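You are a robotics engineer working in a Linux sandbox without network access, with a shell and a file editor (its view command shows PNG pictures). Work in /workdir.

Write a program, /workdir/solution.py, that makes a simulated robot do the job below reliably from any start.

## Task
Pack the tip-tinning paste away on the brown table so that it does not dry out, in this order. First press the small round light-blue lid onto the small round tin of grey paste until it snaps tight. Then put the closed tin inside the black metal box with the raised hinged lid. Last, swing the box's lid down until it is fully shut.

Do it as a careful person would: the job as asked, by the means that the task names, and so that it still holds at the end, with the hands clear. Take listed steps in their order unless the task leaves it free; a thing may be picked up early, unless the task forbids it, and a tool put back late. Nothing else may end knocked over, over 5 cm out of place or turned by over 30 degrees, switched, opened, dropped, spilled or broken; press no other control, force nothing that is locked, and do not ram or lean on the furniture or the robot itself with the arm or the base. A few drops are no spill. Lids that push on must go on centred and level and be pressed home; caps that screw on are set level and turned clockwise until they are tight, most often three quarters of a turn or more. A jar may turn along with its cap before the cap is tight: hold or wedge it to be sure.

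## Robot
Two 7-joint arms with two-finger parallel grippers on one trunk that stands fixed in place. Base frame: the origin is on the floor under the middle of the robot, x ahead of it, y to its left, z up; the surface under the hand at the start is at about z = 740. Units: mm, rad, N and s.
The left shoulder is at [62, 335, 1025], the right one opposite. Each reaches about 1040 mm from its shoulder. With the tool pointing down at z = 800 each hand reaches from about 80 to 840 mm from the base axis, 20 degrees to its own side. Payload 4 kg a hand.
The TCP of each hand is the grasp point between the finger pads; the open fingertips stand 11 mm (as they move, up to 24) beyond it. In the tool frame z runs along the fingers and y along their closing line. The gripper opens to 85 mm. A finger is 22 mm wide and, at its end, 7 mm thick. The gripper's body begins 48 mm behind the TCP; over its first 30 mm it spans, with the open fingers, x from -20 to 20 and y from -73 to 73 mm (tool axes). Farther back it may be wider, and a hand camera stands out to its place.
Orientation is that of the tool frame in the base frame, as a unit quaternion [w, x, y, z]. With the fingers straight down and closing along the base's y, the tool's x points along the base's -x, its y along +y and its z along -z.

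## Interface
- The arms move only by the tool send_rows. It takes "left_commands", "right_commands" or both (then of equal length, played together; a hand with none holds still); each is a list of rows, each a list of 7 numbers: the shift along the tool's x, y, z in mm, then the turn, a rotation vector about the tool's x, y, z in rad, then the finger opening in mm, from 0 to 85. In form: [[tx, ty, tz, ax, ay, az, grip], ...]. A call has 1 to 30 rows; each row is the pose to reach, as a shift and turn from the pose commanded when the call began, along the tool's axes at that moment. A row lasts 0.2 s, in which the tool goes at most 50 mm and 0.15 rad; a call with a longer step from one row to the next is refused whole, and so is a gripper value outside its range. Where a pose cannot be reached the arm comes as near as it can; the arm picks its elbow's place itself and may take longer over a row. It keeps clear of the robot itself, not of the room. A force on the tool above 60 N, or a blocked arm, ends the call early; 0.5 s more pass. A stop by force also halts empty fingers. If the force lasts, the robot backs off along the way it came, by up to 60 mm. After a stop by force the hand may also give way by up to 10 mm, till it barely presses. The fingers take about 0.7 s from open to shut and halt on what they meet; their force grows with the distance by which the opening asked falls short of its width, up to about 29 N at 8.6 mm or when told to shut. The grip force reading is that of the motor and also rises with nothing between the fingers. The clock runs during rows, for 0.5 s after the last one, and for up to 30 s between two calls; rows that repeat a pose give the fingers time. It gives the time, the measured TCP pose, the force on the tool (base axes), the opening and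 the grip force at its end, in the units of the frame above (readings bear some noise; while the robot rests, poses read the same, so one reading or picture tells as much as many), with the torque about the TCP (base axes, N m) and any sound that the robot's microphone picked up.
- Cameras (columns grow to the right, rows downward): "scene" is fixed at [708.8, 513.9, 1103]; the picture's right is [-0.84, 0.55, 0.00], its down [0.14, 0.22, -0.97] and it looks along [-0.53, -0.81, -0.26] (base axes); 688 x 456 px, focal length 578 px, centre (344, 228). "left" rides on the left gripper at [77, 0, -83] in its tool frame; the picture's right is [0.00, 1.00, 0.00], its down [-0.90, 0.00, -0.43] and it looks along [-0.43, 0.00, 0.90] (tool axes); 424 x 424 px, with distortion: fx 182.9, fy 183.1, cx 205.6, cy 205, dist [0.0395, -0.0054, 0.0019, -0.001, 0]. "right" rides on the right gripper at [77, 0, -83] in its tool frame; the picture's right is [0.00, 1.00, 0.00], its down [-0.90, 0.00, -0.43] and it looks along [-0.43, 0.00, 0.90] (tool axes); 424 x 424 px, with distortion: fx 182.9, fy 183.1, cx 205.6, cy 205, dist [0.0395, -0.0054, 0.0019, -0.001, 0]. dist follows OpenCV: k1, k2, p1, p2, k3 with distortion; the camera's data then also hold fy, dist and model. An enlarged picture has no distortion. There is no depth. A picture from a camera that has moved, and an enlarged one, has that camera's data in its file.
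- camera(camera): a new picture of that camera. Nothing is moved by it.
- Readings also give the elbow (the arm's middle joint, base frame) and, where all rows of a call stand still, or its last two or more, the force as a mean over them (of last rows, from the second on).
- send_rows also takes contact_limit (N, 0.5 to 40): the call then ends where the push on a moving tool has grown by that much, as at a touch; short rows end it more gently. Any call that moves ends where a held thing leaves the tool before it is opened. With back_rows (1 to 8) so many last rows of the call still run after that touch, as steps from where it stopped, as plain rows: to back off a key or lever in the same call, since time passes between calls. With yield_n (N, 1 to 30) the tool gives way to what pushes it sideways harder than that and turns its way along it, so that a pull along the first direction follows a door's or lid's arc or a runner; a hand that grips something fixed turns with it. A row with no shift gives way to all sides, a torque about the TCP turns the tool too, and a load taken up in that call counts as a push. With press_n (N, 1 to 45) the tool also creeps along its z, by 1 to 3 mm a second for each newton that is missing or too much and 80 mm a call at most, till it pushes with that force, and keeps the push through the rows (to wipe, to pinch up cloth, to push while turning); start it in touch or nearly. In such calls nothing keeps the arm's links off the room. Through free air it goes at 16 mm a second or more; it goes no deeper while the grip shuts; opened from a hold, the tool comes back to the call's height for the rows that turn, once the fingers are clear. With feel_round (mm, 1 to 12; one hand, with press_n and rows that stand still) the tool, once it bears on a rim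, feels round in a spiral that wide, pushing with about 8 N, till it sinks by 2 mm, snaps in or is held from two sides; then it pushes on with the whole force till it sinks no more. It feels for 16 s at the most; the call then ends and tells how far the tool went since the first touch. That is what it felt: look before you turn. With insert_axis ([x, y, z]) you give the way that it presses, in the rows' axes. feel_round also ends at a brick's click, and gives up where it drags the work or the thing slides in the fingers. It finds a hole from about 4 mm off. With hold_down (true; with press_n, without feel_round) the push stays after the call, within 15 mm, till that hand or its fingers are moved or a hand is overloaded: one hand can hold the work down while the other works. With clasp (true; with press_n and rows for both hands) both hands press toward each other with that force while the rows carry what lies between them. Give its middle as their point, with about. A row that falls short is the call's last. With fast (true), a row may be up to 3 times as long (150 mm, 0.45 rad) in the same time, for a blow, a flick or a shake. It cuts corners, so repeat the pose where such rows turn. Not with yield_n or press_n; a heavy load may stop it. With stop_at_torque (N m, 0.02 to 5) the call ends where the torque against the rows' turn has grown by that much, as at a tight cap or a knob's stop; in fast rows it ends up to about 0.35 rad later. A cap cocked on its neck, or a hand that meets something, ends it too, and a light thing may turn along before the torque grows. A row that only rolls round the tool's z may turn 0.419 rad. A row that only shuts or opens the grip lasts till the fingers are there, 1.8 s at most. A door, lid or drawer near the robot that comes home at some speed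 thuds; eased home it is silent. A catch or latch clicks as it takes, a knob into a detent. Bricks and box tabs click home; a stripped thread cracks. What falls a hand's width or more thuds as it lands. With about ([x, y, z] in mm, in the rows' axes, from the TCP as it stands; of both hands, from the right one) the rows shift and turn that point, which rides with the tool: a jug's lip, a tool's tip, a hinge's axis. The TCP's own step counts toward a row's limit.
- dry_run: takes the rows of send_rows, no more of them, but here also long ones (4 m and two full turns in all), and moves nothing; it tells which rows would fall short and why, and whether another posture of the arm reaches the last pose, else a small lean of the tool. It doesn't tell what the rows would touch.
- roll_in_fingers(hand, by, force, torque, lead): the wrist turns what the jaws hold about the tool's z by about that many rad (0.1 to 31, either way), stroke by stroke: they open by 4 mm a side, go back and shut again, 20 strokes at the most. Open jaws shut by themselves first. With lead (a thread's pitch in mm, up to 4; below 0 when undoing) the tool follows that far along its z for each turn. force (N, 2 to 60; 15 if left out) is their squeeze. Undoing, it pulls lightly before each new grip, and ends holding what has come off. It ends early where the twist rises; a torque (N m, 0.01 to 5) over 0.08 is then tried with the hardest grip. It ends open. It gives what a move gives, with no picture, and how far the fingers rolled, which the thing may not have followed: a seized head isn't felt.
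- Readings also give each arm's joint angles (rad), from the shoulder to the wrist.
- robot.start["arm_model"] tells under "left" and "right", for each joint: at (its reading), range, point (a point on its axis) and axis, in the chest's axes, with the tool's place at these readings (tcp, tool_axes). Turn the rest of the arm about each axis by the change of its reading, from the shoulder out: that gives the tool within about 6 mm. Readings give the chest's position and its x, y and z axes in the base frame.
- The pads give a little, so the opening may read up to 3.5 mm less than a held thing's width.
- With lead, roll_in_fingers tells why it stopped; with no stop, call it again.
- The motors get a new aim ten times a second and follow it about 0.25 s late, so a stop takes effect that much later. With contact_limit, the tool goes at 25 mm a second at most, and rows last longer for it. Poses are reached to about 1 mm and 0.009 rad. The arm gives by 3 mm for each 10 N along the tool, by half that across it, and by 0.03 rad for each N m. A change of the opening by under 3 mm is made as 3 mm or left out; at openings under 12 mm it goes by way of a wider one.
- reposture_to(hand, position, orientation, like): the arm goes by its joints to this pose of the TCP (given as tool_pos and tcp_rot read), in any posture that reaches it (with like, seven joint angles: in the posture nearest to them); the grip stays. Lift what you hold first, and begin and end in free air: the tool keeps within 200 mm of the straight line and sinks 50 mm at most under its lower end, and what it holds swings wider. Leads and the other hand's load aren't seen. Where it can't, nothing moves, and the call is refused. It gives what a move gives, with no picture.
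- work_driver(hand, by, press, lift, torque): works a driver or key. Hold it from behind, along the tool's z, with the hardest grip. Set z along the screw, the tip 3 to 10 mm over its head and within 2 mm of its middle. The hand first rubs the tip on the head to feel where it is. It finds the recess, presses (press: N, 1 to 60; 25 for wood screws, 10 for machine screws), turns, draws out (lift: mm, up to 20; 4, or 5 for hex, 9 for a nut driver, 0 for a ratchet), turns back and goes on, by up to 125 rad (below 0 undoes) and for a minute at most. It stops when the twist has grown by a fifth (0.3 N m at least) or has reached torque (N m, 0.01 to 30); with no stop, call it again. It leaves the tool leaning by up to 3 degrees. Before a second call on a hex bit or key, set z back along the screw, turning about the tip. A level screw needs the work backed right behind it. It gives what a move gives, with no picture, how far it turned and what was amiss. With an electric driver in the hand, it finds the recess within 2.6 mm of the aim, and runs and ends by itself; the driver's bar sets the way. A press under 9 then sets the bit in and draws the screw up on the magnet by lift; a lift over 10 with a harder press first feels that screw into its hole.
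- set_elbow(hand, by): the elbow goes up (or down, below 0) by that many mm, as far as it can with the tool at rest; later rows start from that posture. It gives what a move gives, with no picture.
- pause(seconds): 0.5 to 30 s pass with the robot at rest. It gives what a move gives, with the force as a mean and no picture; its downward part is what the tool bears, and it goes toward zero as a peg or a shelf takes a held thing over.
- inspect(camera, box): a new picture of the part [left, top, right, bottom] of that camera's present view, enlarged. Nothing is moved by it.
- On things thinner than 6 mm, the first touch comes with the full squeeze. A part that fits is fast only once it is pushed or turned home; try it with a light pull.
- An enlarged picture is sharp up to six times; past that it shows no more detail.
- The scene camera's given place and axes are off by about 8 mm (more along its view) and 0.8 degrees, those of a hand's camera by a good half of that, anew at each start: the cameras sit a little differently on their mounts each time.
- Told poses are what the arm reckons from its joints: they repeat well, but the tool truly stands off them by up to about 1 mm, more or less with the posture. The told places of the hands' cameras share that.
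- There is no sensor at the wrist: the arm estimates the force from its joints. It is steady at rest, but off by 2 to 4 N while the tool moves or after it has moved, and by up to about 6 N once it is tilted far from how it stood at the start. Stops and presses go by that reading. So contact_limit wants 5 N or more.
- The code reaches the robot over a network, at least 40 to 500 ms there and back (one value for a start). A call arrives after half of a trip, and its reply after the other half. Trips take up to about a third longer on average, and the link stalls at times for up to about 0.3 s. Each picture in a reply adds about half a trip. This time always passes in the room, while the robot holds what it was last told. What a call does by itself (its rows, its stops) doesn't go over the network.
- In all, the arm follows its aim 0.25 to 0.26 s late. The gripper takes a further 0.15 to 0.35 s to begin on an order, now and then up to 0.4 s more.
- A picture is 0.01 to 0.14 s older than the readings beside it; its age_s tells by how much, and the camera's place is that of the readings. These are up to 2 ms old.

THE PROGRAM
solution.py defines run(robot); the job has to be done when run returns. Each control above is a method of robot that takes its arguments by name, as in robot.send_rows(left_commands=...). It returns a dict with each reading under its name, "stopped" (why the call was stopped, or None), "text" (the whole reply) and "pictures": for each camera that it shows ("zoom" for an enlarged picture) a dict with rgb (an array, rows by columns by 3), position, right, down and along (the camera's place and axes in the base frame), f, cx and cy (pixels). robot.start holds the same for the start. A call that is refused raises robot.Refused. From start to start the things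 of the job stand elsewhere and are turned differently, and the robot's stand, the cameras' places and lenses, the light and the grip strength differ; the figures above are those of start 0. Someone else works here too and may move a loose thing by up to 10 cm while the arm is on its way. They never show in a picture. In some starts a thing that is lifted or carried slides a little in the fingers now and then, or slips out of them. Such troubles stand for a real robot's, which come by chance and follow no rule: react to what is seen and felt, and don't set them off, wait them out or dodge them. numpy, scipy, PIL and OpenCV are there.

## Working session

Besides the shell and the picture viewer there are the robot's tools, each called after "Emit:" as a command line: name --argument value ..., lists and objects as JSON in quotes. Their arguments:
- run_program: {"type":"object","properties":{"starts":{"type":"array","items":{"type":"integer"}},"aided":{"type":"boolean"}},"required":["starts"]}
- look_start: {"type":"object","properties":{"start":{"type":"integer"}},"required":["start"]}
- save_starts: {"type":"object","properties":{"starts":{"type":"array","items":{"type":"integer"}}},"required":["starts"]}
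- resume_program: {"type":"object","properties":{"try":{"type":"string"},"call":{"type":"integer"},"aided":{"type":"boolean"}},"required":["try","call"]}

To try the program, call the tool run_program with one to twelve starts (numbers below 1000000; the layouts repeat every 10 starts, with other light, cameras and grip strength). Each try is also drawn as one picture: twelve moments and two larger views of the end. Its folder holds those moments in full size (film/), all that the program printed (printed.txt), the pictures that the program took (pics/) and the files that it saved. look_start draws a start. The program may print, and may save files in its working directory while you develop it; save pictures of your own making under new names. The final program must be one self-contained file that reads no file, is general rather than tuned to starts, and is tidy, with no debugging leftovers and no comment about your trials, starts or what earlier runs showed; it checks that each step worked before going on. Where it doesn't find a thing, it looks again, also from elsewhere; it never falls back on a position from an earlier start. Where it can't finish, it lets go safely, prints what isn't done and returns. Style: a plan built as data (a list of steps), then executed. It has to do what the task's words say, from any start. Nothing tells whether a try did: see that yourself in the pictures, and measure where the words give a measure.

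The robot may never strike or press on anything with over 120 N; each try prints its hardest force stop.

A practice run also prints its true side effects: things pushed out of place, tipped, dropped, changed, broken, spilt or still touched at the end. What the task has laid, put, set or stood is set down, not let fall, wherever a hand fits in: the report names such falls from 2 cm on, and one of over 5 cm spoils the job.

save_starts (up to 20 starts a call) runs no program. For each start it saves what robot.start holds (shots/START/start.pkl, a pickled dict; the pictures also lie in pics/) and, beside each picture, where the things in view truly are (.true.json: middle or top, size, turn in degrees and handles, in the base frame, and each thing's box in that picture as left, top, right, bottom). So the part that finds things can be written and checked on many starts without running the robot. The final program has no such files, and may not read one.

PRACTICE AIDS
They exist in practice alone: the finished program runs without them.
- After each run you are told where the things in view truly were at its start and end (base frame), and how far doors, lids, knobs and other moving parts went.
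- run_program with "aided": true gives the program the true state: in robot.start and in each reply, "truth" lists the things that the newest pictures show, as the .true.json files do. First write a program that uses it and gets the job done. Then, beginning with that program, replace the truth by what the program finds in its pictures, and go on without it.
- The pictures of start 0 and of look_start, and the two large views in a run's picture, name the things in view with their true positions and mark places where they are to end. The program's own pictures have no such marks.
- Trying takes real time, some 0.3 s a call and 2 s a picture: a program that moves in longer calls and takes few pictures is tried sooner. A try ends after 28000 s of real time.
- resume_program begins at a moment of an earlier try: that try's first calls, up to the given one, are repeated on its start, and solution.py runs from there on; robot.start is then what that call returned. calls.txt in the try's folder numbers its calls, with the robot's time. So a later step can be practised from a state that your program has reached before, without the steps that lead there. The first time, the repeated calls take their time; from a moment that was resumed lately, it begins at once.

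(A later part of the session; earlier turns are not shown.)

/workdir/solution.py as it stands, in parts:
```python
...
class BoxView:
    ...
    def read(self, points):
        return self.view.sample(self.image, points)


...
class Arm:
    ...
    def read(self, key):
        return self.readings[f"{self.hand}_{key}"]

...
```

Emit:
run_program --starts '[300,301,302,303,304,305,306,307,308,309]'

```text
start 300: the program ran to its end; ended at 160 s after 131 calls; force stops 0; side effects: none; picture: runs/038_start300/film.png
truly, at the start (base frame, mm): tip tinner tin middle [404.0, 49.0, 745.0], turned -148.0 degrees; stencil tin middle [481.0, -155.0, 761.0], turned -68.0 degrees; stencil tin lid middle [537.0, -132.0, 831.0], turned to 100.0 degrees (shut 0.0, open 110.0); tip tinner lid middle [480.0, 50.0, 743.0], turned -90.0 degrees; phone mainboard middle [635.0, -416.0, 746.0], turned -89.0 degrees; board tray middle [665.0, -415.0, 747.0], turned -88.0 degrees; cotton swab middle [688.0, 179.0, 742.0], turned -138.0 degrees; microfibre cloth middle [703.0, -202.0, 743.0], its own corners [[605.0, -109.0, 743.0], [609.0, -295.0, 743.0], [795.0, -292.0, 743.0], [791.0, -107.0, 743.0]], 100% lying open; phone mainboard middle [700.0, -414.0, 746.0], turned -86.0 degrees
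truly, at the end (base frame, mm): stencil tin middle [481.0, -155.0, 761.0], turned -68.0 degrees; stencil tin lid middle [481.0, -155.0, 783.0], turned to -0.0 degrees (shut 0.0, open 110.0); tip tinner lid middle [482.0, -158.0, 754.0], turned -135.0 degrees; microfibre cloth middle [703.0, -202.0, 743.0], its own corners [[605.0, -109.0, 743.0], [609.0, -295.0, 743.0], [795.0, -292.0, 743.0], [791.0, -107.0, 743.0]], 100% lying open; flat precision screwdriver middle [756.0, -56.0, 746.0], turned 14.0 degrees; phone mainboard middle [635.0, -416.0, 746.0], turned -89.0 degrees; board tray middle [665.0, -415.0, 747.0], turned -88.0 degrees; phone mainboard middle [700.0, -414.0, 746.0], turned -86.0 degrees
truly, parts that move: stencil tin lid turns from 0 (shut) to 110 (open) degrees: 100 at the start, 0 to 100 on the way, -0 at the end
done: the lid pressed onto the tin
done: the closed tin put into the box
done: the box shut

start 301: the program ran to its end; ended at 172 s after 173 calls; force stops 0; side effects: none; picture: runs/038_start301/film.png
truly, at the start (base frame, mm): tip tinner tin middle [413.0, -179.0, 745.0], turned 61.0 degrees; stencil tin middle [460.0, -21.0, 761.0], turned -132.0 degrees; stencil tin lid middle [505.0, -61.0, 831.0], turned to 100.0 degrees (shut 0.0, open 110.0); tip tinner lid middle [480.0, 100.0, 743.0], turned -90.0 degrees; cotton swab middle [688.0, 230.0, 742.0], turned -138.0 degrees; cotton swab middle [726.0, 168.0, 742.0], turned -96.0 degrees; cotton swab middle [761.0, 200.0, 742.0], turned -66.0 degrees; cross precision screwdriver middle [771.0, 40.0, 746.0], turned -6.0 degrees; flat precision screwdriver middle [756.0, -6.0, 746.0], turned 14.0 degrees; mobile phone middle [760.0, 370.0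, 746.0], turned -78.0 degrees; higher capacity phone battery middle [638.0, 470.0, 742.0], turned -121.0 degrees; toothbrush middle [830.0, 200.0, 748.0], turned -82.0 degrees
truly, at the end (base frame, mm): stencil tin middle [460.0, -21.0, 761.0], turned -132.0 degrees; stencil tin lid middle [460.0, -21.0, 783.0], turned to -0.0 degrees (shut 0.0, open 110.0); tip tinner lid middle [467.0, -20.0, 754.0], turned -50.0 degrees; flat precision screwdriver middle [756.0, -6.0, 746.0], turned 14.0 degrees; microfibre cloth middle [703.0, -152.0, 743.0], its own corners [[605.0, -59.0, 743.0], [609.0, -245.0, 743.0], [795.0, -242.0, 743.0], [791.0, -56.0, 743.0]], 100% lying open; cross precision screwdriver middle [771.0, 40.0, 746.0], turned -6.0 degrees; cotton swab middle [726.0, 168.0, 742.0], turned -96.0 degrees; cotton swab middle [688.0, 230.0, 742.0], turned -138.0 degrees; cotton swab middle [761.0, 200.0, 742.0], turned -66.0 degrees
truly, parts that move: stencil tin lid turns from 0 (shut) to 110 (open) degrees: 100 at the start, -0 to 100 on the way, -0 at the end
setback: the right arm stopped in row 5 (right hand): the held thing left the tool
done: the lid pressed onto the tin
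done: the closed tin put into the box
done: the box shut

start 302: the program ran to its end; ended at 168 s after 128 calls; force stops 0; side effects: none; picture: runs/038_start302/film.png
truly, at the start (base frame, mm): tip tinner tin middle [341.0, 73.0, 745.0], turned -79.0 degrees; stencil tin middle [373.0, -258.0, 761.0], turned 138.0 degrees; stencil tin lid middle [332.0, -303.0, 831.0], turned to 100.0 degrees (shut 0.0, open 110.0); tip tinner lid middle [480.0, 100.0, 743.0], turned -90.0 degrees
truly, at the end (base frame, mm): stencil tin middle [373.0, -258.0, 761.0], turned 138.0 degrees; stencil tin lid middle [373.0, -258.0, 783.0], turned to -0.0 degrees (shut 0.0, open 110.0); tip tinner lid middle [367.0, -257.0, 754.0], turned -88.0 degrees; phone mainboard middle [635.0, -366.0, 746.0], turned -89.0 degrees; board tray middle [665.0, -365.0, 747.0], turned -88.0 degrees; microfibre cloth middle [703.0, -152.0, 743.0], its own corners [[605.0, -59.0, 743.0], [609.0, -245.0, 743.0], [795.0, -242.0, 743.0], [791.0, -56.0, 743.0]], 100% lying open; phone mainboard middle [700.0, -364.0, 746.0], turned -86.0 degrees
truly, parts that move: stencil tin lid turns from 0 (shut) to 110 (open) degrees: 100 at the start, -0 to 100 on the way, -0 at the end
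done: the lid pressed onto the tin
done: the closed tin put into the box
done: the box shut

start 303: the program ran to its end; ended at 154 s after 137 calls; force stops 0; side effects: none; picture: runs/038_start303/film.png
truly, at the start (base frame, mm): tip tinner tin middle [413.0, 98.0, 745.0], turned -115.0 degrees; stencil tin middle [513.0, 25.0, 761.0], turned -172.0 degrees; stencil tin lid middle [521.0, -35.0, 831.0], turned to 100.0 degrees (shut 0.0, open 110.0); tip tinner lid middle [480.0, 150.0, 743.0], turned -90.0 degrees; microfibre cloth middle [703.0, -102.0, 743.0], its own corners [[605.0, -9.0, 743.0], [609.0, -195.0, 743.0], [795.0, -192.0, 743.0], [791.0, -7.0, 743.0]], 100% lying open; phone mainboard middle [635.0, -316.0, 746.0], turned -89.0 degrees; board tray middle [665.0, -315.0, 747.0], turned -88.0 degrees
truly, at the end (base frame, mm): stencil tin middle [513.0, 25.0, 761.0], turned -172.0 degrees; stencil tin lid middle [513.0, 25.0, 783.0], turned to -0.0 degrees (shut 0.0, open 110.0); tip tinner lid middle [514.0, 26.0, 754.0], turned 70.0 degrees; flat precision screwdriver middle [756.0, 44.0, 746.0], turned 14.0 degrees; cross precision screwdriver middle [771.0, 90.0, 746.0], turned -6.0 degrees; microfibre cloth middle [703.0, -102.0, 743.0], its own corners [[605.0, -9.0, 743.0], [609.0, -195.0, 743.0], [795.0, -192.0, 743.0], [791.0, -7.0, 743.0]], 100% lying open; cotton swab middle [726.0, 218.0, 742.0], turned -96.0 degrees; cotton swab middle [688.0, 279.0, 742.0], turned -138.0 degrees; cotton swab middle [762.0, 250.0, 742.0], turned -66.0 degrees; toothbrush middle [830.0, 250.0, 748.0], turned -82.0 degrees; phone mainboard middle [635.0, -316.0, 746.0], turned -89.0 degrees; board tray middle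 [665.0, -315.0, 747.0], turned -88.0 degrees
truly, parts that move: stencil tin lid turns from 0 (shut) to 110 (open) degrees: 100 at the start, 0 to 100 on the way, -0 at the end
done: the lid pressed onto the tin
done: the closed tin put into the box
done: the box shut

start 304: the program ran to its end; ended at 150 s after 134 calls; force stops 0; side effects: none; picture: runs/038_start304/film.png
truly, at the start (base frame, mm): tip tinner tin middle [527.0, 0.0, 745.0], turned -115.0 degrees; stencil tin middle [512.0, -300.0, 761.0], turned -138.0 degrees; stencil tin lid middle [553.0, -345.0, 831.0], turned to 100.0 degrees (shut 0.0, open 110.0); tip tinner lid middle [530.0, 150.0, 743.0], turned -90.0 degrees; microfibre cloth middle [753.0, -102.0, 743.0], its own corners [[655.0, -9.0, 743.0], [659.0, -195.0, 743.0], [845.0, -192.0, 743.0], [841.0, -7.0, 743.0]], 100% lying open; flat precision screwdriver middle [806.0, 44.0, 746.0], turned 14.0 degrees; cross precision screwdriver middle [821.0, 90.0, 746.0], turned -6.0 degrees
truly, at the end (base frame, mm): stencil tin middle [512.0, -300.0, 761.0], turned -138.0 degrees; stencil tin lid middle [512.0, -300.0, 783.0], turned to -0.0 degrees (shut 0.0, open 110.0); tip tinner lid middle [513.0, -303.0, 754.0], turned -90.0 degrees; phone mainboard middle [685.0, -316.0, 746.0], turned -89.0 degrees; board tray middle [715.0, -315.0, 747.0], turned -88.0 degrees; phone mainboard middle [750.0, -314.0, 746.0], turned -86.0 degrees; microfibre cloth middle [753.0, -102.0, 743.0], its own corners [[655.0, -9.0, 743.0], [659.0, -195.0, 743.0], [845.0, -192.0, 743.0], [841.0, -7.0, 743.0]], 100% lying open
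truly, parts that move: stencil tin lid turns from 0 (shut) to 110 (open) degrees: 100 at the start, -0 to 100 on the way, -0 at the end; cleaner lid turns from 0 (shut) to 105 (open) degrees: -0 at the start, -0 to -0 on the way, -0 at the end
done: the lid pressed onto the tin
done: the closed tin put into the box
done: the box shut

start 305: the program ran to its end; ended at 148 s after 128 calls; force stops 0; side effects: none; picture: runs/038_start305/film.png
truly, at the start (base frame, mm): tip tinner tin middle [483.0, -93.0, 745.0], turned 175.0 degrees; stencil tin middle [393.0, -284.0, 761.0], turned 154.0 degrees; stencil tin lid middle [366.0, -338.0, 831.0], turned to 100.0 degrees (shut 0.0, open 110.0); tip tinner lid middle [480.0, 50.0, 743.0], turned -90.0 degrees; cleaner lid middle [759.0, -690.0, 856.0], turned to -0.0 degrees (shut 0.0, open 105.0); phone mainboard middle [635.0, -416.0, 746.0], turned -89.0 degrees; cleaner start button middle [692.0, -751.0, 780.0], slid to -0.0 (shut 0.0, open 2.0); ultrasonic cleaner middle [760.0, -690.0, 796.0], turned -90.0 degrees; board tray middle [665.0, -415.0, 747.0], turned -88.0 degrees; phone mainboard middle [700.0, -414.0, 746.0], turned -86.0 degrees; flat precision screwdriver middle [756.0, -56.0, 746.0], turned 14.0 degrees; microfibre cloth middle [703.0, -202.0, 743.0], its own corners [[605.0, -109.0, 743.0], [609.0, -295.0, 743.0], [795.0, -292.0, 743.0], [791.0, -107.0, 743.0]], 100% lying open; cross precision screwdriver middle [771.0, -10.0, 746.0], turned -6.0 degrees
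truly, at the end (base frame, mm): stencil tin middle [393.0, -284.0, 761.0], turned 154.0 degrees; stencil tin lid middle [393.0, -284.0, 783.0], turned to -0.0 degrees (shut 0.0, open 110.0); tip tinner lid middle [387.0, -289.0, 754.0], turned -90.0 degrees; phone mainboard middle [635.0, -416.0, 746.0], turned -89.0 degrees; board tray middle [665.0, -415.0, 747.0], turned -88.0 degrees; microfibre cloth middle [703.0, -202.0, 743.0], its own corners [[605.0, -109.0, 743.0], [609.0, -295.0, 743.0], [795.0, -292.0, 743.0], [791.0, -107.0, 743.0]], 100% lying open; phone mainboard middle [700.0, -414.0, 746.0], turned -86.0 degrees; flat precision screwdriver middle [756.0, -56.0, 746.0], turned 14.0 degrees
truly, parts that move: stencil tin lid turns from 0 (shut) to 110 (open) degrees: 100 at the start, -0 to 100 on the way, -0 at the end; cleaner lid turns from 0 (shut) to 105 (open) degrees: -0 at the start, -0 to -0 on the way, -0 at the end; cleaner start button slides from 0 (shut) to 2 (open) mm: -0 at the start, -0 to -0 on the way, -0 at the end
done: the lid pressed onto the tin
done: the closed tin put into the box
done: the box shut

start 306: the program ran to its end; ended at 174 s after 134 calls; force stops 0; side effects: none; picture: runs/038_start306/film.png
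truly, at the start (base frame, mm): tip tinner tin middle [335.0, -66.0, 745.0], turned -53.0 degrees; stencil tin middle [379.0, -241.0, 761.0], turned -125.0 degrees; stencil tin lid middle [428.0, -276.0, 831.0], turned to 100.0 degrees (shut 0.0, open 110.0); tip tinner lid middle [480.0, 50.0, 743.0], turned -90.0 degrees; flat precision screwdriver middle [756.0, -56.0, 746.0], turned 14.0 degrees; phone mainboard middle [635.0, -416.0, 746.0], turned -89.0 degrees; microfibre cloth middle [703.0, -202.0, 743.0], its own corners [[605.0, -109.0, 743.0], [609.0, -295.0, 743.0], [795.0, -292.0, 743.0], [791.0, -106.0, 743.0]], 100% lying open; cross precision screwdriver middle [771.0, -10.0, 746.0], turned -6.0 degrees
truly, at the end (base frame, mm): stencil tin middle [379.0, -241.0, 761.0], turned -125.0 degrees; stencil tin lid middle [379.0, -241.0, 783.0], turned to -0.0 degrees (shut 0.0, open 110.0); tip tinner lid middle [378.0, -245.0, 754.0], turned -93.0 degrees; phone mainboard middle [635.0, -416.0, 746.0], turned -89.0 degrees; microfibre cloth middle [703.0, -202.0, 743.0], its own corners [[605.0, -109.0, 743.0], [609.0, -295.0, 743.0], [795.0, -292.0, 743.0], [791.0, -106.0, 743.0]], 100% lying open; board tray middle [665.0, -415.0, 747.0], turned -88.0 degrees; phone mainboard middle [700.0, -414.0, 746.0], turned -86.0 degrees
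truly, parts that move: stencil tin lid turns from 0 (shut) to 110 (open) degrees: 100 at the start, -0 to 100 on the way, -0 at the end
done: the lid pressed onto the tin
done: the closed tin put into the box
done: the box shut

start 307: the program ran to its end; ended at 188 s after 134 calls; force stops 0; side effects: none; picture: runs/038_start307/film.png
truly, at the start (base frame, mm): tip tinner tin middle [437.0, -51.0, 745.0], turned 144.0 degrees; stencil tin middle [517.0, -276.0, 761.0], turned 177.0 degrees; stencil tin lid middle [514.0, -336.0, 831.0], turned to 100.0 degrees (shut 0.0, open 110.0); tip tinner lid middle [530.0, 100.0, 743.0], turned -90.0 degrees
truly, at the end (base frame, mm): stencil tin middle [517.0, -276.0, 761.0], turned 177.0 degrees; stencil tin lid middle [517.0, -276.0, 783.0], turned to -0.0 degrees (shut 0.0, open 110.0); tip tinner lid middle [522.0, -282.0, 754.0], turned -89.0 degrees; phone mainboard middle [685.0, -366.0, 746.0], turned -89.0 degrees; board tray middle [715.0, -365.0, 747.0], turned -88.0 degrees; microfibre cloth middle [753.0, -152.0, 743.0], its own corners [[655.0, -59.0, 743.0], [659.0, -245.0, 743.0], [845.0, -242.0, 743.0], [841.0, -57.0, 743.0]], 100% lying open; phone mainboard middle [750.0, -364.0, 746.0], turned -86.0 degrees
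truly, parts that move: stencil tin lid turns from 0 (shut) to 110 (open) degrees: 100 at the start, -0 to 100 on the way, -0 at the end; cleaner lid turns from 0 (shut) to 105 (open) degrees: -0 at the start, -0 to -0 on the way, -0 at the end
done: the lid pressed onto the tin
done: the closed tin put into the box
done: the box shut

start 308: the program ran to its end; ended at 252 s after 158 calls; force stops 0; side effects: none; picture: runs/038_start308/film.png
truly, at the start (base frame, mm): tip tinner tin middle [442.0, 232.0, 745.0], turned 106.0 degrees; stencil tin middle [637.0, 62.0, 761.0], turned 132.0 degrees; stencil tin lid middle [592.0, 22.0, 831.0], turned to 100.0 degrees (shut 0.0, open 110.0); tip tinner lid middle [530.0, 100.0, 743.0], turned -90.0 degrees; microfibre cloth middle [753.0, -152.0, 743.0], its own corners [[655.0, -59.0, 743.0], [659.0, -245.0, 743.0], [845.0, -242.0, 743.0], [841.0, -57.0, 743.0]], 100% lying open; flat precision screwdriver middle [806.0, -6.0, 746.0], turned 14.0 degrees; cross precision screwdriver middle [821.0, 40.0, 746.0], turned -6.0 degrees; phone mainboard middle [685.0, -366.0, 746.0], turned -89.0 degrees; board tray middle [715.0, -365.0, 747.0], turned -88.0 degrees; phone mainboard middle [750.0, -364.0, 746.0], turned -86.0 degrees
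truly, at the end (base frame, mm): stencil tin middle [637.0, 62.0, 761.0], turned 132.0 degrees; stencil tin lid middle [638.0, 62.0, 783.0], turned to -0.0 degrees (shut 0.0, open 110.0); tip tinner lid middle [641.0, 60.0, 754.0], turned -66.0 degrees; cross precision screwdriver middle [821.0, 40.0, 746.0], turned -6.0 degrees; cotton swab middle [776.0, 168.0, 742.0], turned -96.0 degrees; flat precision screwdriver middle [806.0, -6.0, 746.0], turned 14.0 degrees; cotton swab middle [738.0, 229.0, 742.0], turned -138.0 degrees; cotton swab middle [812.0, 200.0, 742.0], turned -66.0 degrees; toothbrush middle [880.0, 200.0, 748.0], turned -82.0 degrees; microfibre cloth middle [753.0, -152.0, 743.0], its own corners [[655.0, -59.0, 743.0], [659.0, -245.0, 743.0], [845.0, -242.0, 743.0], [841.0, -57.0, 743.0]], 100% lying open; mobile phone middle [810.0, 370.0, 746.0], turned -78.0 degrees; higher capacity phone battery middle [688.0, 470.0, 742.0], turned -121.0 degrees
truly, parts that move: stencil tin lid turns from 0 (shut) to 110 (open) degrees: 100 at the start, -0 to 100 on the way, -0 at the end
done: the lid pressed onto the tin
done: the closed tin put into the box
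done: the box shut

start 309: the program ran to its end; ended at 172 s after 155 calls; force stops 0; side effects: none; picture: runs/038_start309/film.png
truly, at the start (base frame, mm): tip tinner tin middle [302.0, -200.0, 745.0], turned 169.0 degrees; stencil tin middle [420.0, -299.0, 761.0], turned -120.0 degrees; stencil tin lid middle [472.0, -330.0, 831.0], turned to 100.0 degrees (shut 0.0, open 110.0); cleaner lid middle [709.0, -690.0, 856.0], turned to -0.0 degrees (shut 0.0, open 105.0); cleaner start button middle [642.0, -751.0, 780.0], slid to -0.0 (shut 0.0, open 2.0); tip tinner lid middle [430.0, 50.0, 743.0], turned -90.0 degrees; ultrasonic cleaner middle [710.0, -690.0, 796.0], turned -90.0 degrees; phone mainboard middle [585.0, -416.0, 746.0], turned -89.0 degrees; board tray middle [615.0, -415.0, 747.0], turned -88.0 degrees; phone mainboard middle [650.0, -414.0, 746.0], turned -86.0 degrees
truly, at the end (base frame, mm): stencil tin middle [420.0, -299.0, 761.0], turned -120.0 degrees; stencil tin lid middle [420.0, -299.0, 783.0], turned to -0.0 degrees (shut 0.0, open 110.0); tip tinner lid middle [422.0, -303.0, 754.0], turned -91.0 degrees; phone mainboard middle [585.0, -416.0, 746.0], turned -89.0 degrees; board tray middle [615.0, -415.0, 747.0], turned -88.0 degrees; microfibre cloth middle [653.0, -202.0, 743.0], its own corners [[555.0, -109.0, 743.0], [559.0, -295.0, 743.0], [745.0, -292.0, 743.0], [741.0, -107.0, 743.0]], 100% lying open; phone mainboard middle [650.0, -414.0, 746.0], turned -86.0 degrees; flat precision screwdriver middle [706.0, -56.0, 746.0], turned 14.0 degrees
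truly, parts that move: stencil tin lid turns from 0 (shut) to 110 (open) degrees: 100 at the start, 0 to 100 on the way, -0 at the end; cleaner lid turns from 0 (shut) to 105 (open) degrees: -0 at the start, -0 to -0 on the way, -0 at the end; cleaner start button slides from 0 (shut) to 2 (open) mm: -0 at the start, -0 to -0 on the way, -0 at the end
done: the lid pressed onto the tin
done: the closed tin put into the box
done: the box shut
```

View /workdir/runs/038_start301/film.png

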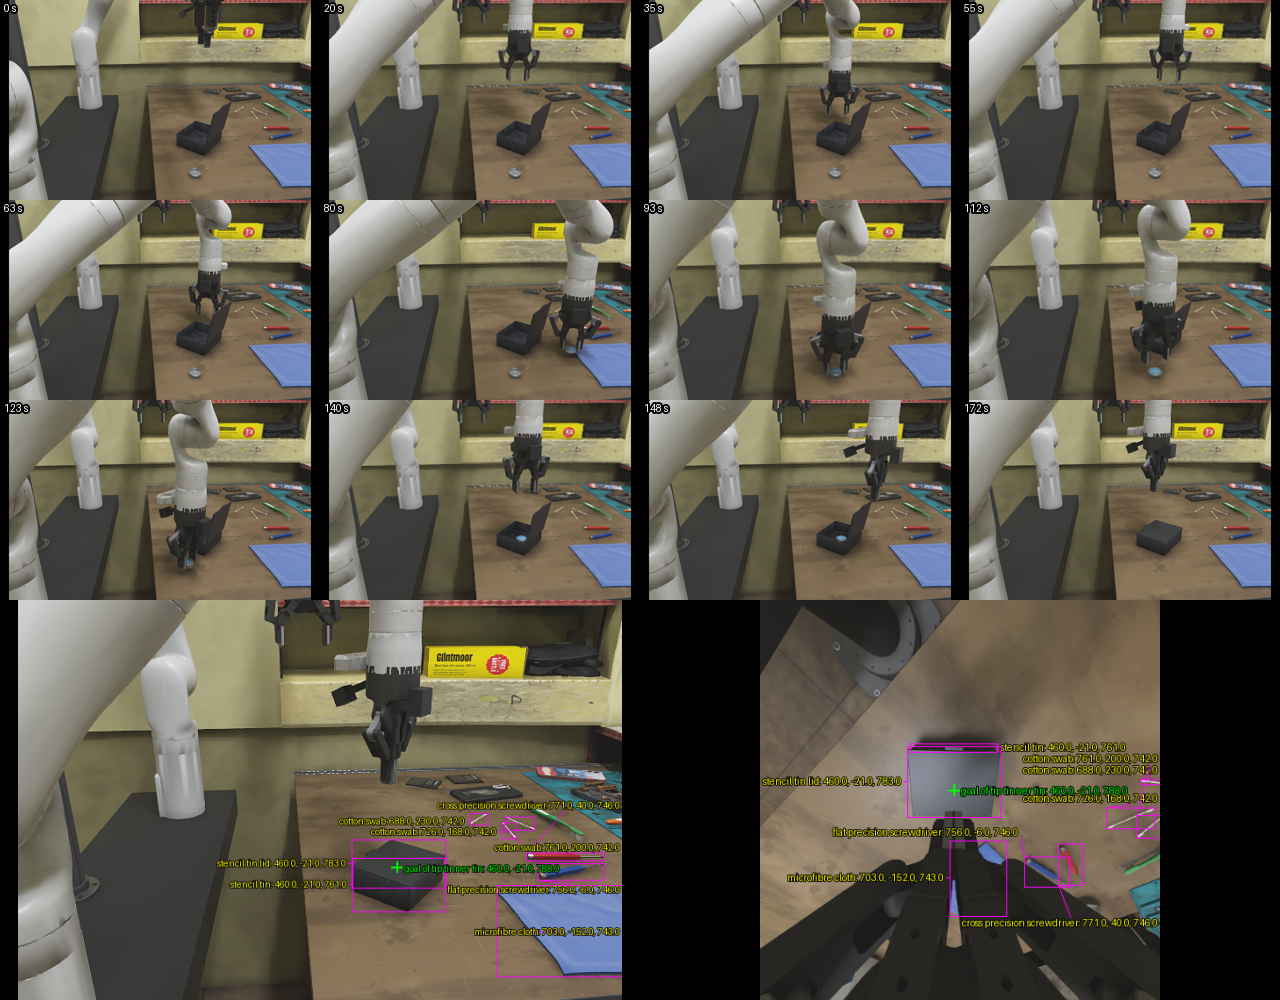

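Emit:
run_program --starts '[311,313,318,321,323,328,331,333,341,343]'

```text
start 311: the program ran to its end; ended at 136 s after 150 calls; force stops 0; side effects: none; picture: runs/039_start311/film.png
truly, at the start (base frame, mm): tip tinner tin middle [413.0, -179.0, 745.0], turned 61.0 degrees; stencil tin middle [460.0, -21.0, 761.0], turned -132.0 degrees; stencil tin lid middle [505.0, -61.0, 831.0], turned to 100.0 degrees (shut 0.0, open 110.0); tip tinner lid middle [480.0, 100.0, 743.0], turned -90.0 degrees; microfibre cloth middle [703.0, -152.0, 743.0], its own corners [[605.0, -59.0, 743.0], [609.0, -245.0, 743.0], [795.0, -242.0, 743.0], [791.0, -57.0, 743.0]], 100% lying open; cotton swab middle [688.0, 229.0, 742.0], turned -138.0 degrees; phone mainboard middle [635.0, -366.0, 746.0], turned -89.0 degrees; board tray middle [665.0, -365.0, 747.0], turned -88.0 degrees; cotton swab middle [726.0, 168.0, 742.0], turned -96.0 degrees; phone mainboard middle [700.0, -364.0, 746.0], turned -86.0 degrees; cotton swab middle [762.0, 200.0, 742.0], turned -66.0 degrees; higher capacity phone battery middle [638.0, 470.0, 742.0], turned -121.0 degrees; flat precision screwdriver middle [756.0, -6.0, 746.0], turned 14.0 degrees; mobile phone middle [760.0, 370.0, 746.0], turned -78.0 degrees; cross precision screwdriver middle [771.0, 40.0, 746.0], turned -6.0 degrees; toothbrush middle [830.0, 200.0, 748.0], turned -82.0 degrees
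truly, at the end (base frame, mm): stencil tin middle [460.0, -21.0, 761.0], turned -132.0 degrees; stencil tin lid middle [460.0, -21.0, 783.0], turned to -0.0 degrees (shut 0.0, open 110.0); tip tinner lid middle [459.0, -14.0, 754.0], turned -56.0 degrees; flat precision screwdriver middle [756.0, -6.0, 746.0], turned 14.0 degrees; microfibre cloth middle [703.0, -152.0, 743.0], its own corners [[605.0, -59.0, 743.0], [609.0, -245.0, 743.0], [795.0, -242.0, 743.0], [791.0, -57.0, 743.0]], 100% lying open; cross precision screwdriver middle [771.0, 40.0, 746.0], turned -6.0 degrees; cotton swab middle [726.0, 168.0, 742.0], turned -96.0 degrees; cotton swab middle [688.0, 229.0, 742.0], turned -138.0 degrees; cotton swab middle [762.0, 200.0, 742.0], turned -66.0 degrees
truly, parts that move: stencil tin lid turns from 0 (shut) to 110 (open) degrees: 100 at the start, -0 to 100 on the way, -0 at the end
done: the lid pressed onto the tin
done: the closed tin put into the box
done: the box shut

start 313: the program ran to its end; ended at 174 s after 136 calls; force stops 0; side effects: none; picture: runs/039_start313/film.png
truly, at the start (base frame, mm): tip tinner tin middle [413.0, 98.0, 745.0], turned -115.0 degrees; stencil tin middle [513.0, 25.0, 761.0], turned -172.0 degrees; stencil tin lid middle [521.0, -35.0, 831.0], turned to 100.0 degrees (shut 0.0, open 110.0); tip tinner lid middle [480.0, 150.0, 743.0], turned -90.0 degrees; cotton swab middle [688.0, 279.0, 742.0], turned -138.0 degrees; cotton swab middle [726.0, 218.0, 742.0], turned -96.0 degrees; cotton swab middle [762.0, 250.0, 742.0], turned -66.0 degrees; higher capacity phone battery middle [638.0, 520.0, 742.0], turned -121.0 degrees; mobile phone middle [760.0, 420.0, 746.0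], turned -78.0 degrees; cross precision screwdriver middle [771.0, 90.0, 746.0], turned -6.0 degrees; microfibre cloth middle [703.0, -102.0, 743.0], its own corners [[605.0, -9.0, 743.0], [609.0, -195.0, 743.0], [795.0, -192.0, 743.0], [791.0, -7.0, 743.0]], 100% lying open; toothbrush middle [830.0, 250.0, 748.0], turned -82.0 degrees; flat precision screwdriver middle [756.0, 44.0, 746.0], turned 14.0 degrees; phone mainboard middle [635.0, -316.0, 746.0], turned -89.0 degrees; board tray middle [665.0, -315.0, 747.0], turned -88.0 degrees; lower capacity phone battery middle [750.0, 540.0, 742.0], turned -86.0 degrees
truly, at the end (base frame, mm): stencil tin middle [513.0, 25.0, 761.0], turned -172.0 degrees; stencil tin lid middle [513.0, 25.0, 783.0], turned to -0.0 degrees (shut 0.0, open 110.0); tip tinner lid middle [515.0, 25.0, 754.0], turned 55.0 degrees; flat precision screwdriver middle [756.0, 44.0, 746.0], turned 14.0 degrees; cross precision screwdriver middle [771.0, 90.0, 746.0], turned -6.0 degrees; microfibre cloth middle [703.0, -102.0, 743.0], its own corners [[605.0, -9.0, 743.0], [609.0, -195.0, 743.0], [795.0, -192.0, 743.0], [791.0, -7.0, 743.0]], 100% lying open; toothbrush middle [830.0, 250.0, 748.0], turned -82.0 degrees; phone mainboard middle [635.0, -316.0, 746.0], turned -89.0 degrees; board tray middle [665.0, -315.0, 747.0], turned -88.0 degrees; steel parts dish middle [915.0, 45.0, 749.0], turned -90.0 degrees
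truly, parts that move: stencil tin lid turns from 0 (shut) to 110 (open) degrees: 100 at the start, -0 to 100 on the way, -0 at the end
done: the lid pressed onto the tin
done: the closed tin put into the box
done: the box shut

start 318: the program ran to its end; ended at 217 s after 157 calls; force stops 0; side effects: none; picture: runs/039_start318/film.png
truly, at the start (base frame, mm): tip tinner tin middle [442.0, 232.0, 745.0], turned 106.0 degrees; stencil tin middle [637.0, 62.0, 761.0], turned 132.0 degrees; stencil tin lid middle [592.0, 22.0, 831.0], turned to 100.0 degrees (shut 0.0, open 110.0); tip tinner lid middle [530.0, 100.0, 743.0], turned -90.0 degrees; cotton swab middle [738.0, 229.0, 742.0], turned -138.0 degrees; higher capacity phone battery middle [688.0, 470.0, 742.0], turned -121.0 degrees; cotton swab middle [776.0, 168.0, 742.0], turned -96.0 degrees; cotton swab middle [812.0, 200.0, 742.0], turned -66.0 degrees; mobile phone middle [810.0, 370.0, 746.0], turned -78.0 degrees; microfibre cloth middle [753.0, -152.0, 743.0], its own corners [[655.0, -59.0, 743.0], [659.0, -245.0, 743.0], [845.0, -242.0, 743.0], [841.0, -57.0, 743.0]], 100% lying open
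truly, at the end (base frame, mm): stencil tin middle [662.0, 85.0, 761.0], turned 132.0 degrees; stencil tin lid middle [663.0, 85.0, 783.0], turned to -0.0 degrees (shut 0.0, open 110.0); tip tinner lid middle [665.0, 84.0, 754.0], turned -127.0 degrees; cotton swab middle [776.0, 168.0, 742.0], turned -96.0 degrees; cross precision screwdriver middle [821.0, 40.0, 746.0], turned -6.0 degrees; cotton swab middle [738.0, 229.0, 742.0], turned -138.0 degrees; flat precision screwdriver middle [806.0, -6.0, 746.0], turned 14.0 degrees; toothbrush middle [880.0, 200.0, 748.0], turned -82.0 degrees; microfibre cloth middle [753.0, -152.0, 743.0], its own corners [[655.0, -59.0, 743.0], [659.0, -245.0, 743.0], [845.0, -242.0, 743.0], [841.0, -57.0, 743.0]], 100% lying open; toothbrush middle [1072.0, 174.0, 751.0], turned -1.0 degrees
truly, parts that move: stencil tin lid turns from 0 (shut) to 110 (open) degrees: 100 at the start, -0 to 101.3 on the way, -0 at the end
setback: the hand has no room there
done: the lid pressed onto the tin
done: the closed tin put into the box
done: the box shut

start 321: the program ran to its end; ended at 147 s after 151 calls; force stops 0; side effects: none; picture: runs/039_start321/film.png
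truly, at the start (base frame, mm): tip tinner tin middle [413.0, -179.0, 745.0], turned 61.0 degrees; stencil tin middle [460.0, -21.0, 761.0], turned -132.0 degrees; stencil tin lid middle [505.0, -61.0, 831.0], turned to 100.0 degrees (shut 0.0, open 110.0); tip tinner lid middle [480.0, 100.0, 743.0], turned -90.0 degrees; phone mainboard middle [635.0, -366.0, 746.0], turned -89.0 degrees; microfibre cloth middle [703.0, -152.0, 743.0], its own corners [[605.0, -59.0, 743.0], [609.0, -245.0, 743.0], [795.0, -242.0, 743.0], [791.0, -57.0, 743.0]], 100% lying open; board tray middle [665.0, -365.0, 747.0], turned -88.0 degrees; phone mainboard middle [700.0, -364.0, 746.0], turned -86.0 degrees; cotton swab middle [688.0, 229.0, 742.0], turned -138.0 degrees; cotton swab middle [726.0, 168.0, 742.0], turned -96.0 degrees; flat precision screwdriver middle [756.0, -6.0, 746.0], turned 14.0 degrees; cross precision screwdriver middle [771.0, 40.0, 746.0], turned -6.0 degrees
truly, at the end (base frame, mm): stencil tin middle [460.0, -21.0, 761.0], turned -132.0 degrees; stencil tin lid middle [460.0, -21.0, 783.0], turned to -0.0 degrees (shut 0.0, open 110.0); tip tinner lid middle [463.0, -16.0, 754.0], turned -85.0 degrees; flat precision screwdriver middle [756.0, -6.0, 746.0], turned 14.0 degrees; microfibre cloth middle [703.0, -152.0, 743.0], its own corners [[605.0, -59.0, 743.0], [609.0, -245.0, 743.0], [795.0, -242.0, 743.0], [791.0, -57.0, 743.0]], 100% lying open; cross precision screwdriver middle [771.0, 40.0, 746.0], turned -6.0 degrees; cotton swab middle [726.0, 168.0, 742.0], turned -96.0 degrees; cotton swab middle [688.0, 229.0, 742.0], turned -138.0 degrees; cotton swab middle [762.0, 200.0, 742.0], turned -66.0 degrees
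truly, parts that move: stencil tin lid turns from 0 (shut) to 110 (open) degrees: 100 at the start, -0 to 100 on the way, -0 at the end
done: the lid pressed onto the tin
done: the closed tin put into the box
done: the box shut

start 323: the program ran to its end; ended at 162 s after 156 calls; force stops 0; side effects: none; picture: runs/039_start323/film.png
truly, at the start (base frame, mm): tip tinner tin middle [413.0, 98.0, 745.0], turned -115.0 degrees; stencil tin middle [513.0, 25.0, 761.0], turned -172.0 degrees; stencil tin lid middle [521.0, -35.0, 831.0], turned to 100.0 degrees (shut 0.0, open 110.0); tip tinner lid middle [480.0, 150.0, 743.0], turned -90.0 degrees; cotton swab middle [688.0, 279.0, 742.0], turned -138.0 degrees; cotton swab middle [726.0, 218.0, 742.0], turned -96.0 degrees; cotton swab middle [762.0, 250.0, 742.0], turned -66.0 degrees; cross precision screwdriver middle [771.0, 90.0, 746.0], turned -6.0 degrees; higher capacity phone battery middle [638.0, 520.0, 742.0], turned -121.0 degrees; flat precision screwdriver middle [756.0, 44.0, 746.0], turned 14.0 degrees; mobile phone middle [760.0, 420.0, 746.0], turned -78.0 degrees; phone mainboard middle [635.0, -316.0, 746.0], turned -89.0 degrees; microfibre cloth middle [703.0, -102.0, 743.0], its own corners [[605.0, -9.0, 743.0], [609.0, -195.0, 743.0], [795.0, -192.0, 743.0], [791.0, -7.0, 743.0]], 100% lying open; toothbrush middle [830.0, 250.0, 748.0], turned -82.0 degrees; board tray middle [665.0, -315.0, 747.0], turned -88.0 degrees
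truly, at the end (base frame, mm): stencil tin middle [513.0, 25.0, 761.0], turned -172.0 degrees; stencil tin lid middle [513.0, 25.0, 783.0], turned to -0.0 degrees (shut 0.0, open 110.0); tip tinner lid middle [516.0, 24.0, 754.0], turned 119.0 degrees; flat precision screwdriver middle [756.0, 44.0, 746.0], turned 14.0 degrees; cross precision screwdriver middle [771.0, 90.0, 746.0], turned -6.0 degrees; microfibre cloth middle [703.0, -102.0, 743.0], its own corners [[605.0, -9.0, 743.0], [609.0, -195.0, 743.0], [795.0, -192.0, 743.0], [791.0, -7.0, 743.0]], 100% lying open; toothbrush middle [830.0, 250.0, 748.0], turned -82.0 degrees; phone mainboard middle [635.0, -316.0, 746.0], turned -89.0 degrees; board tray middle [665.0, -315.0, 747.0], turned -88.0 degrees
truly, parts that move: stencil tin lid turns from 0 (shut) to 110 (open) degrees: 100 at the start, -0 to 100 on the way, -0 at the end
setback: the hand has lost its hold
done: the lid pressed onto the tin
done: the closed tin put into the box
done: the box shut

start 328: the program ran to its end; ended at 178 s after 166 calls; force stops 0; side effects: none; picture: runs/039_start328/film.png
truly, at the start (base frame, mm): tip tinner tin middle [442.0, 232.0, 745.0], turned 106.0 degrees; stencil tin middle [637.0, 62.0, 761.0], turned 132.0 degrees; stencil tin lid middle [592.0, 22.0, 831.0], turned to 100.0 degrees (shut 0.0, open 110.0); tip tinner lid middle [530.0, 100.0, 743.0], turned -90.0 degrees; cotton swab middle [738.0, 230.0, 742.0], turned -138.0 degrees; higher capacity phone battery middle [688.0, 470.0, 742.0], turned -121.0 degrees
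truly, at the end (base frame, mm): stencil tin middle [637.0, 62.0, 761.0], turned 132.0 degrees; stencil tin lid middle [638.0, 62.0, 783.0], turned to -0.0 degrees (shut 0.0, open 110.0); tip tinner lid middle [636.0, 61.0, 754.0], turned -71.0 degrees; cross precision screwdriver middle [821.0, 40.0, 746.0], turned -6.0 degrees; cotton swab middle [776.0, 168.0, 742.0], turned -96.0 degrees; flat precision screwdriver middle [806.0, -6.0, 746.0], turned 14.0 degrees; cotton swab middle [738.0, 230.0, 742.0], turned -138.0 degrees; toothbrush middle [880.0, 200.0, 748.0], turned -82.0 degrees; microfibre cloth middle [753.0, -152.0, 743.0], its own corners [[655.0, -59.0, 743.0], [659.0, -245.0, 743.0], [845.0, -242.0, 743.0], [841.0, -56.0, 743.0]], 100% lying open; mobile phone middle [810.0, 370.0, 746.0], turned -78.0 degrees
truly, parts that move: stencil tin lid turns from 0 (shut) to 110 (open) degrees: 100 at the start, -0 to 100 on the way, -0 at the end
done: the lid pressed onto the tin
done: the closed tin put into the box
done: the box shut

start 331: the program ran to its end; ended at 150 s after 154 calls; force stops 0; side effects: none; picture: runs/039_start331/film.png
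truly, at the start (base frame, mm): tip tinner tin middle [413.0, -179.0, 745.0], turned 61.0 degrees; stencil tin middle [460.0, -21.0, 761.0], turned -132.0 degrees; stencil tin lid middle [505.0, -61.0, 831.0], turned to 100.0 degrees (shut 0.0, open 110.0); tip tinner lid middle [480.0, 100.0, 743.0], turned -90.0 degrees; cotton swab middle [688.0, 229.0, 742.0], turned -138.0 degrees; cotton swab middle [726.0, 168.0, 742.0], turned -96.0 degrees; cross precision screwdriver middle [771.0, 40.0, 746.0], turned -6.0 degrees; cotton swab middle [762.0, 200.0, 742.0], turned -66.0 degrees; flat precision screwdriver middle [756.0, -6.0, 746.0], turned 14.0 degrees; toothbrush middle [830.0, 200.0, 748.0], turned -82.0 degrees; mobile phone middle [760.0, 370.0, 746.0], turned -78.0 degrees; microfibre cloth middle [703.0, -152.0, 743.0], its own corners [[605.0, -59.0, 743.0], [609.0, -245.0, 743.0], [795.0, -242.0, 743.0], [791.0, -57.0, 743.0]], 100% lying open
truly, at the end (base frame, mm): stencil tin middle [460.0, -21.0, 761.0], turned -132.0 degrees; stencil tin lid middle [460.0, -21.0, 783.0], turned to -0.0 degrees (shut 0.0, open 110.0); tip tinner lid middle [464.0, -17.0, 754.0], turned -94.0 degrees; flat precision screwdriver middle [756.0, -6.0, 746.0], turned 14.0 degrees; microfibre cloth middle [703.0, -152.0, 743.0], its own corners [[605.0, -59.0, 743.0], [609.0, -245.0, 743.0], [795.0, -242.0, 743.0], [791.0, -57.0, 743.0]], 100% lying open; cross precision screwdriver middle [771.0, 40.0, 746.0], turned -6.0 degrees; cotton swab middle [726.0, 168.0, 742.0], turned -96.0 degrees; cotton swab middle [688.0, 229.0, 742.0], turned -138.0 degrees; cotton swab middle [762.0, 200.0, 742.0], turned -66.0 degrees
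truly, parts that move: stencil tin lid turns from 0 (shut) to 110 (open) degrees: 100 at the start, -0 to 100 on the way, -0 at the end
done: the lid pressed onto the tin
done: the closed tin put into the box
done: the box shut

start 333: the program ran to its end; ended at 137 s after 135 calls; force stops 0; side effects: none; picture: runs/039_start333/film.png
truly, at the start (base frame, mm): tip tinner tin middle [413.0, 98.0, 745.0], turned -115.0 degrees; stencil tin middle [513.0, 25.0, 761.0], turned -172.0 degrees; stencil tin lid middle [521.0, -35.0, 831.0], turned to 100.0 degrees (shut 0.0, open 110.0); tip tinner lid middle [480.0, 150.0, 743.0], turned -90.0 degrees; cotton swab middle [688.0, 279.0, 742.0], turned -138.0 degrees; cotton swab middle [726.0, 218.0, 742.0], turned -96.0 degrees; higher capacity phone battery middle [638.0, 520.0, 742.0], turned -121.0 degrees; cotton swab middle [762.0, 250.0, 742.0], turned -66.0 degrees; microfibre cloth middle [703.0, -102.0, 743.0], its own corners [[605.0, -9.0, 743.0], [609.0, -195.0, 743.0], [795.0, -192.0, 743.0], [791.0, -7.0, 743.0]], 100% lying open; mobile phone middle [760.0, 420.0, 746.0], turned -78.0 degrees; phone mainboard middle [635.0, -316.0, 746.0], turned -89.0 degrees
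truly, at the end (base frame, mm): stencil tin middle [513.0, 25.0, 761.0], turned -172.0 degrees; stencil tin lid middle [513.0, 25.0, 783.0], turned to -0.0 degrees (shut 0.0, open 110.0); tip tinner lid middle [512.0, 26.0, 754.0], turned 65.0 degrees; flat precision screwdriver middle [756.0, 44.0, 746.0], turned 14.0 degrees; cross precision screwdriver middle [771.0, 90.0, 746.0], turned -6.0 degrees; microfibre cloth middle [703.0, -102.0, 743.0], its own corners [[605.0, -9.0, 743.0], [609.0, -195.0, 743.0], [795.0, -192.0, 743.0], [791.0, -7.0, 743.0]], 100% lying open; cotton swab middle [726.0, 218.0, 742.0], turned -96.0 degrees; cotton swab middle [688.0, 279.0, 742.0], turned -138.0 degrees; cotton swab middle [762.0, 250.0, 742.0], turned -66.0 degrees; toothbrush middle [830.0, 250.0, 748.0], turned -82.0 degrees; phone mainboard middle [635.0, -316.0, 746.0], turned -89.0 degrees; board tray middle [665.0, -315.0, 747.0], turned -88.0 degrees
truly, parts that move: stencil tin lid turns from 0 (shut) to 110 (open) degrees: 100 at the start, -0 to 100 on the way, -0 at the end
done: the lid pressed onto the tin
done: the closed tin put into the box
done: the box shut

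start 341: the program ran to its end; ended at 174 s after 152 calls; force stops 0; side effects: none; picture: runs/039_start341/film.png
truly, at the start (base frame, mm): tip tinner tin middle [413.0, -179.0, 745.0], turned 61.0 degrees; stencil tin middle [460.0, -21.0, 761.0], turned -132.0 degrees; stencil tin lid middle [505.0, -61.0, 831.0], turned to 100.0 degrees (shut 0.0, open 110.0); tip tinner lid middle [480.0, 100.0, 743.0], turned -90.0 degrees; cotton swab middle [688.0, 229.0, 742.0], turned -138.0 degrees; cotton swab middle [726.0, 168.0, 742.0], turned -96.0 degrees; cotton swab middle [762.0, 200.0, 742.0], turned -66.0 degrees; microfibre cloth middle [703.0, -152.0, 743.0], its own corners [[605.0, -59.0, 743.0], [609.0, -245.0, 743.0], [795.0, -242.0, 743.0], [791.0, -57.0, 743.0]], 100% lying open; phone mainboard middle [635.0, -366.0, 746.0], turned -89.0 degrees; cross precision screwdriver middle [771.0, 40.0, 746.0], turned -6.0 degrees; board tray middle [665.0, -365.0, 747.0], turned -88.0 degrees; flat precision screwdriver middle [756.0, -6.0, 746.0], turned 14.0 degrees; phone mainboard middle [700.0, -364.0, 746.0], turned -86.0 degrees; mobile phone middle [760.0, 370.0, 746.0], turned -78.0 degrees; toothbrush middle [830.0, 200.0, 748.0], turned -82.0 degrees; higher capacity phone battery middle [638.0, 470.0, 742.0], turned -121.0 degrees
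truly, at the end (base frame, mm): stencil tin middle [460.0, -21.0, 761.0], turned -132.0 degrees; stencil tin lid middle [460.0, -21.0, 783.0], turned to -0.0 degrees (shut 0.0, open 110.0); tip tinner lid middle [466.0, -22.0, 754.0], turned -75.0 degrees; flat precision screwdriver middle [756.0, -6.0, 746.0], turned 14.0 degrees; microfibre cloth middle [703.0, -152.0, 743.0], its own corners [[605.0, -59.0, 743.0], [609.0, -245.0, 743.0], [795.0, -242.0, 743.0], [791.0, -57.0, 743.0]], 100% lying open; cross precision screwdriver middle [771.0, 40.0, 746.0], turned -6.0 degrees; cotton swab middle [726.0, 168.0, 742.0], turned -96.0 degrees; cotton swab middle [688.0, 229.0, 742.0], turned -138.0 degrees; cotton swab middle [762.0, 200.0, 742.0], turned -66.0 degrees
truly, parts that move: stencil tin lid turns from 0 (shut) to 110 (open) degrees: 100 at the start, -0 to 100 on the way, -0 at the end
done: the lid pressed onto the tin
done: the closed tin put into the box
done: the box shut

start 343: the program ran to its end; ended at 139 s after 137 calls; force stops 0; side effects: none; picture: runs/039_start343/film.png
truly, at the start (base frame, mm): tip tinner tin middle [413.0, 98.0, 745.0], turned -115.0 degrees; stencil tin middle [513.0, 25.0, 761.0], turned -172.0 degrees; stencil tin lid middle [521.0, -35.0, 831.0], turned to 100.0 degrees (shut 0.0, open 110.0); tip tinner lid middle [480.0, 150.0, 743.0], turned -90.0 degrees; phone mainboard middle [635.0, -316.0, 746.0], turned -89.0 degrees; microfibre cloth middle [703.0, -102.0, 743.0], its own corners [[605.0, -9.0, 743.0], [609.0, -195.0, 743.0], [795.0, -192.0, 743.0], [791.0, -7.0, 743.0]], 100% lying open; board tray middle [665.0, -315.0, 747.0], turned -88.0 degrees
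truly, at the end (base frame, mm): stencil tin middle [513.0, 25.0, 761.0], turned -172.0 degrees; stencil tin lid middle [513.0, 25.0, 783.0], turned to -0.0 degrees (shut 0.0, open 110.0); tip tinner lid middle [514.0, 24.0, 754.0], turned 55.0 degrees; flat precision screwdriver middle [756.0, 44.0, 746.0], turned 14.0 degrees; cross precision screwdriver middle [771.0, 90.0, 746.0], turned -6.0 degrees; microfibre cloth middle [703.0, -102.0, 743.0], its own corners [[605.0, -9.0, 743.0], [609.0, -195.0, 743.0], [795.0, -192.0, 743.0], [791.0, -7.0, 743.0]], 100% lying open; cotton swab middle [726.0, 218.0, 742.0], turned -96.0 degrees; cotton swab middle [688.0, 279.0, 742.0], turned -138.0 degrees; cotton swab middle [762.0, 250.0, 742.0], turned -66.0 degrees; toothbrush middle [830.0, 250.0, 748.0], turned -82.0 degrees; phone mainboard middle [635.0, -316.0, 746.0], turned -89.0 degrees; board tray middle [665.0, -315.0, 747.0], turned -88.0 degrees; steel parts dish middle [915.0, 45.0, 749.0], turned -90.0 degrees
truly, parts that move: stencil tin lid turns from 0 (shut) to 110 (open) degrees: 100 at the start, -0 to 100 on the way, -0 at the end
done: the lid pressed onto the tin
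done: the closed tin put into the box
done: the box shut
```

```bash
cd /workdir && md5sum solution.py final_v1.py && wc -l solution.py && python -c "import ast;ast.parse(open('solution.py').read());print('parses')" && grep -n "open(\|pickle\|np.load\|imread\|imwrite\|truth" solution.py; ls runs/039_start318; for d in runs/038_* runs/039_*; do echo "== $d"; cat $d/printed.txt; done
```

```text
5d433993887c9391009bb1d3cce2eb75  solution.py
5d433993887c9391009bb1d3cce2eb75  final_v1.py
1501 solution.py
parses
calls.txt
film
film.png
pics
printed.txt
solution.py
== runs/038_start300
done: the lid pressed onto the tin
done: the closed tin put into the box
done: the box shut
== runs/038_start301
setback: the right arm stopped in row 5 (right hand): the held thing left the tool
done: the lid pressed onto the tin
done: the closed tin put into the box
done: the box shut
== runs/038_start302
done: the lid pressed onto the tin
done: the closed tin put into the box
done: the box shut
== runs/038_start303
done: the lid pressed onto the tin
done: the closed tin put into the box
done: the box shut
== runs/038_start304
done: the lid pressed onto the tin
done: the closed tin put into the box
done: the box shut
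== runs/038_start305
done: the lid pressed onto the tin
done: the closed tin put into the box
done: the box shut
== runs/038_start306
done: the lid pressed onto the tin
done: the closed tin put into the box
done: the box shut
== runs/038_start307
done: the lid pressed onto the tin
done: the closed tin put into the box
done: the box shut
== runs/038_start308
done: the lid pressed onto the tin
done: the closed tin put into the box
done: the box shut
== runs/038_start309
done: the lid pressed onto the tin
done: the closed tin put into the box
done: the box shut
== runs/039_start311
done: the lid pressed onto the tin
done: the closed tin put into the box
done: the box shut
== runs/039_start313
done: the lid pressed onto the tin
done: the closed tin put into the box
done: the box shut
== runs/039_start318
setback: the hand has no room there
done: the lid pressed onto the tin
done: the closed tin put into the box
done: the box shut
== runs/039_start321
done: the lid pressed onto the tin
done: the closed tin put into the box
done: the box shut
== runs/039_start323
setback: the hand has lost its hold
done: the lid pressed onto the tin
done: the closed tin put into the box
done: the box shut
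== runs/039_start328
done: the lid pressed onto the tin
done: the closed tin put into the box
done: the box shut
== runs/039_start331
done: the lid pressed onto the tin
done: the closed tin put into the box
done: the box shut
== runs/039_start333
done: the lid pressed onto the tin
done: the closed tin put into the box
done: the box shut
== runs/039_start341
done: the lid pressed onto the tin
done: the closed tin put into the box
done: the box shut
== runs/039_start343
done: the lid pressed onto the tin
done: the closed tin put into the box
done: the box shut
```

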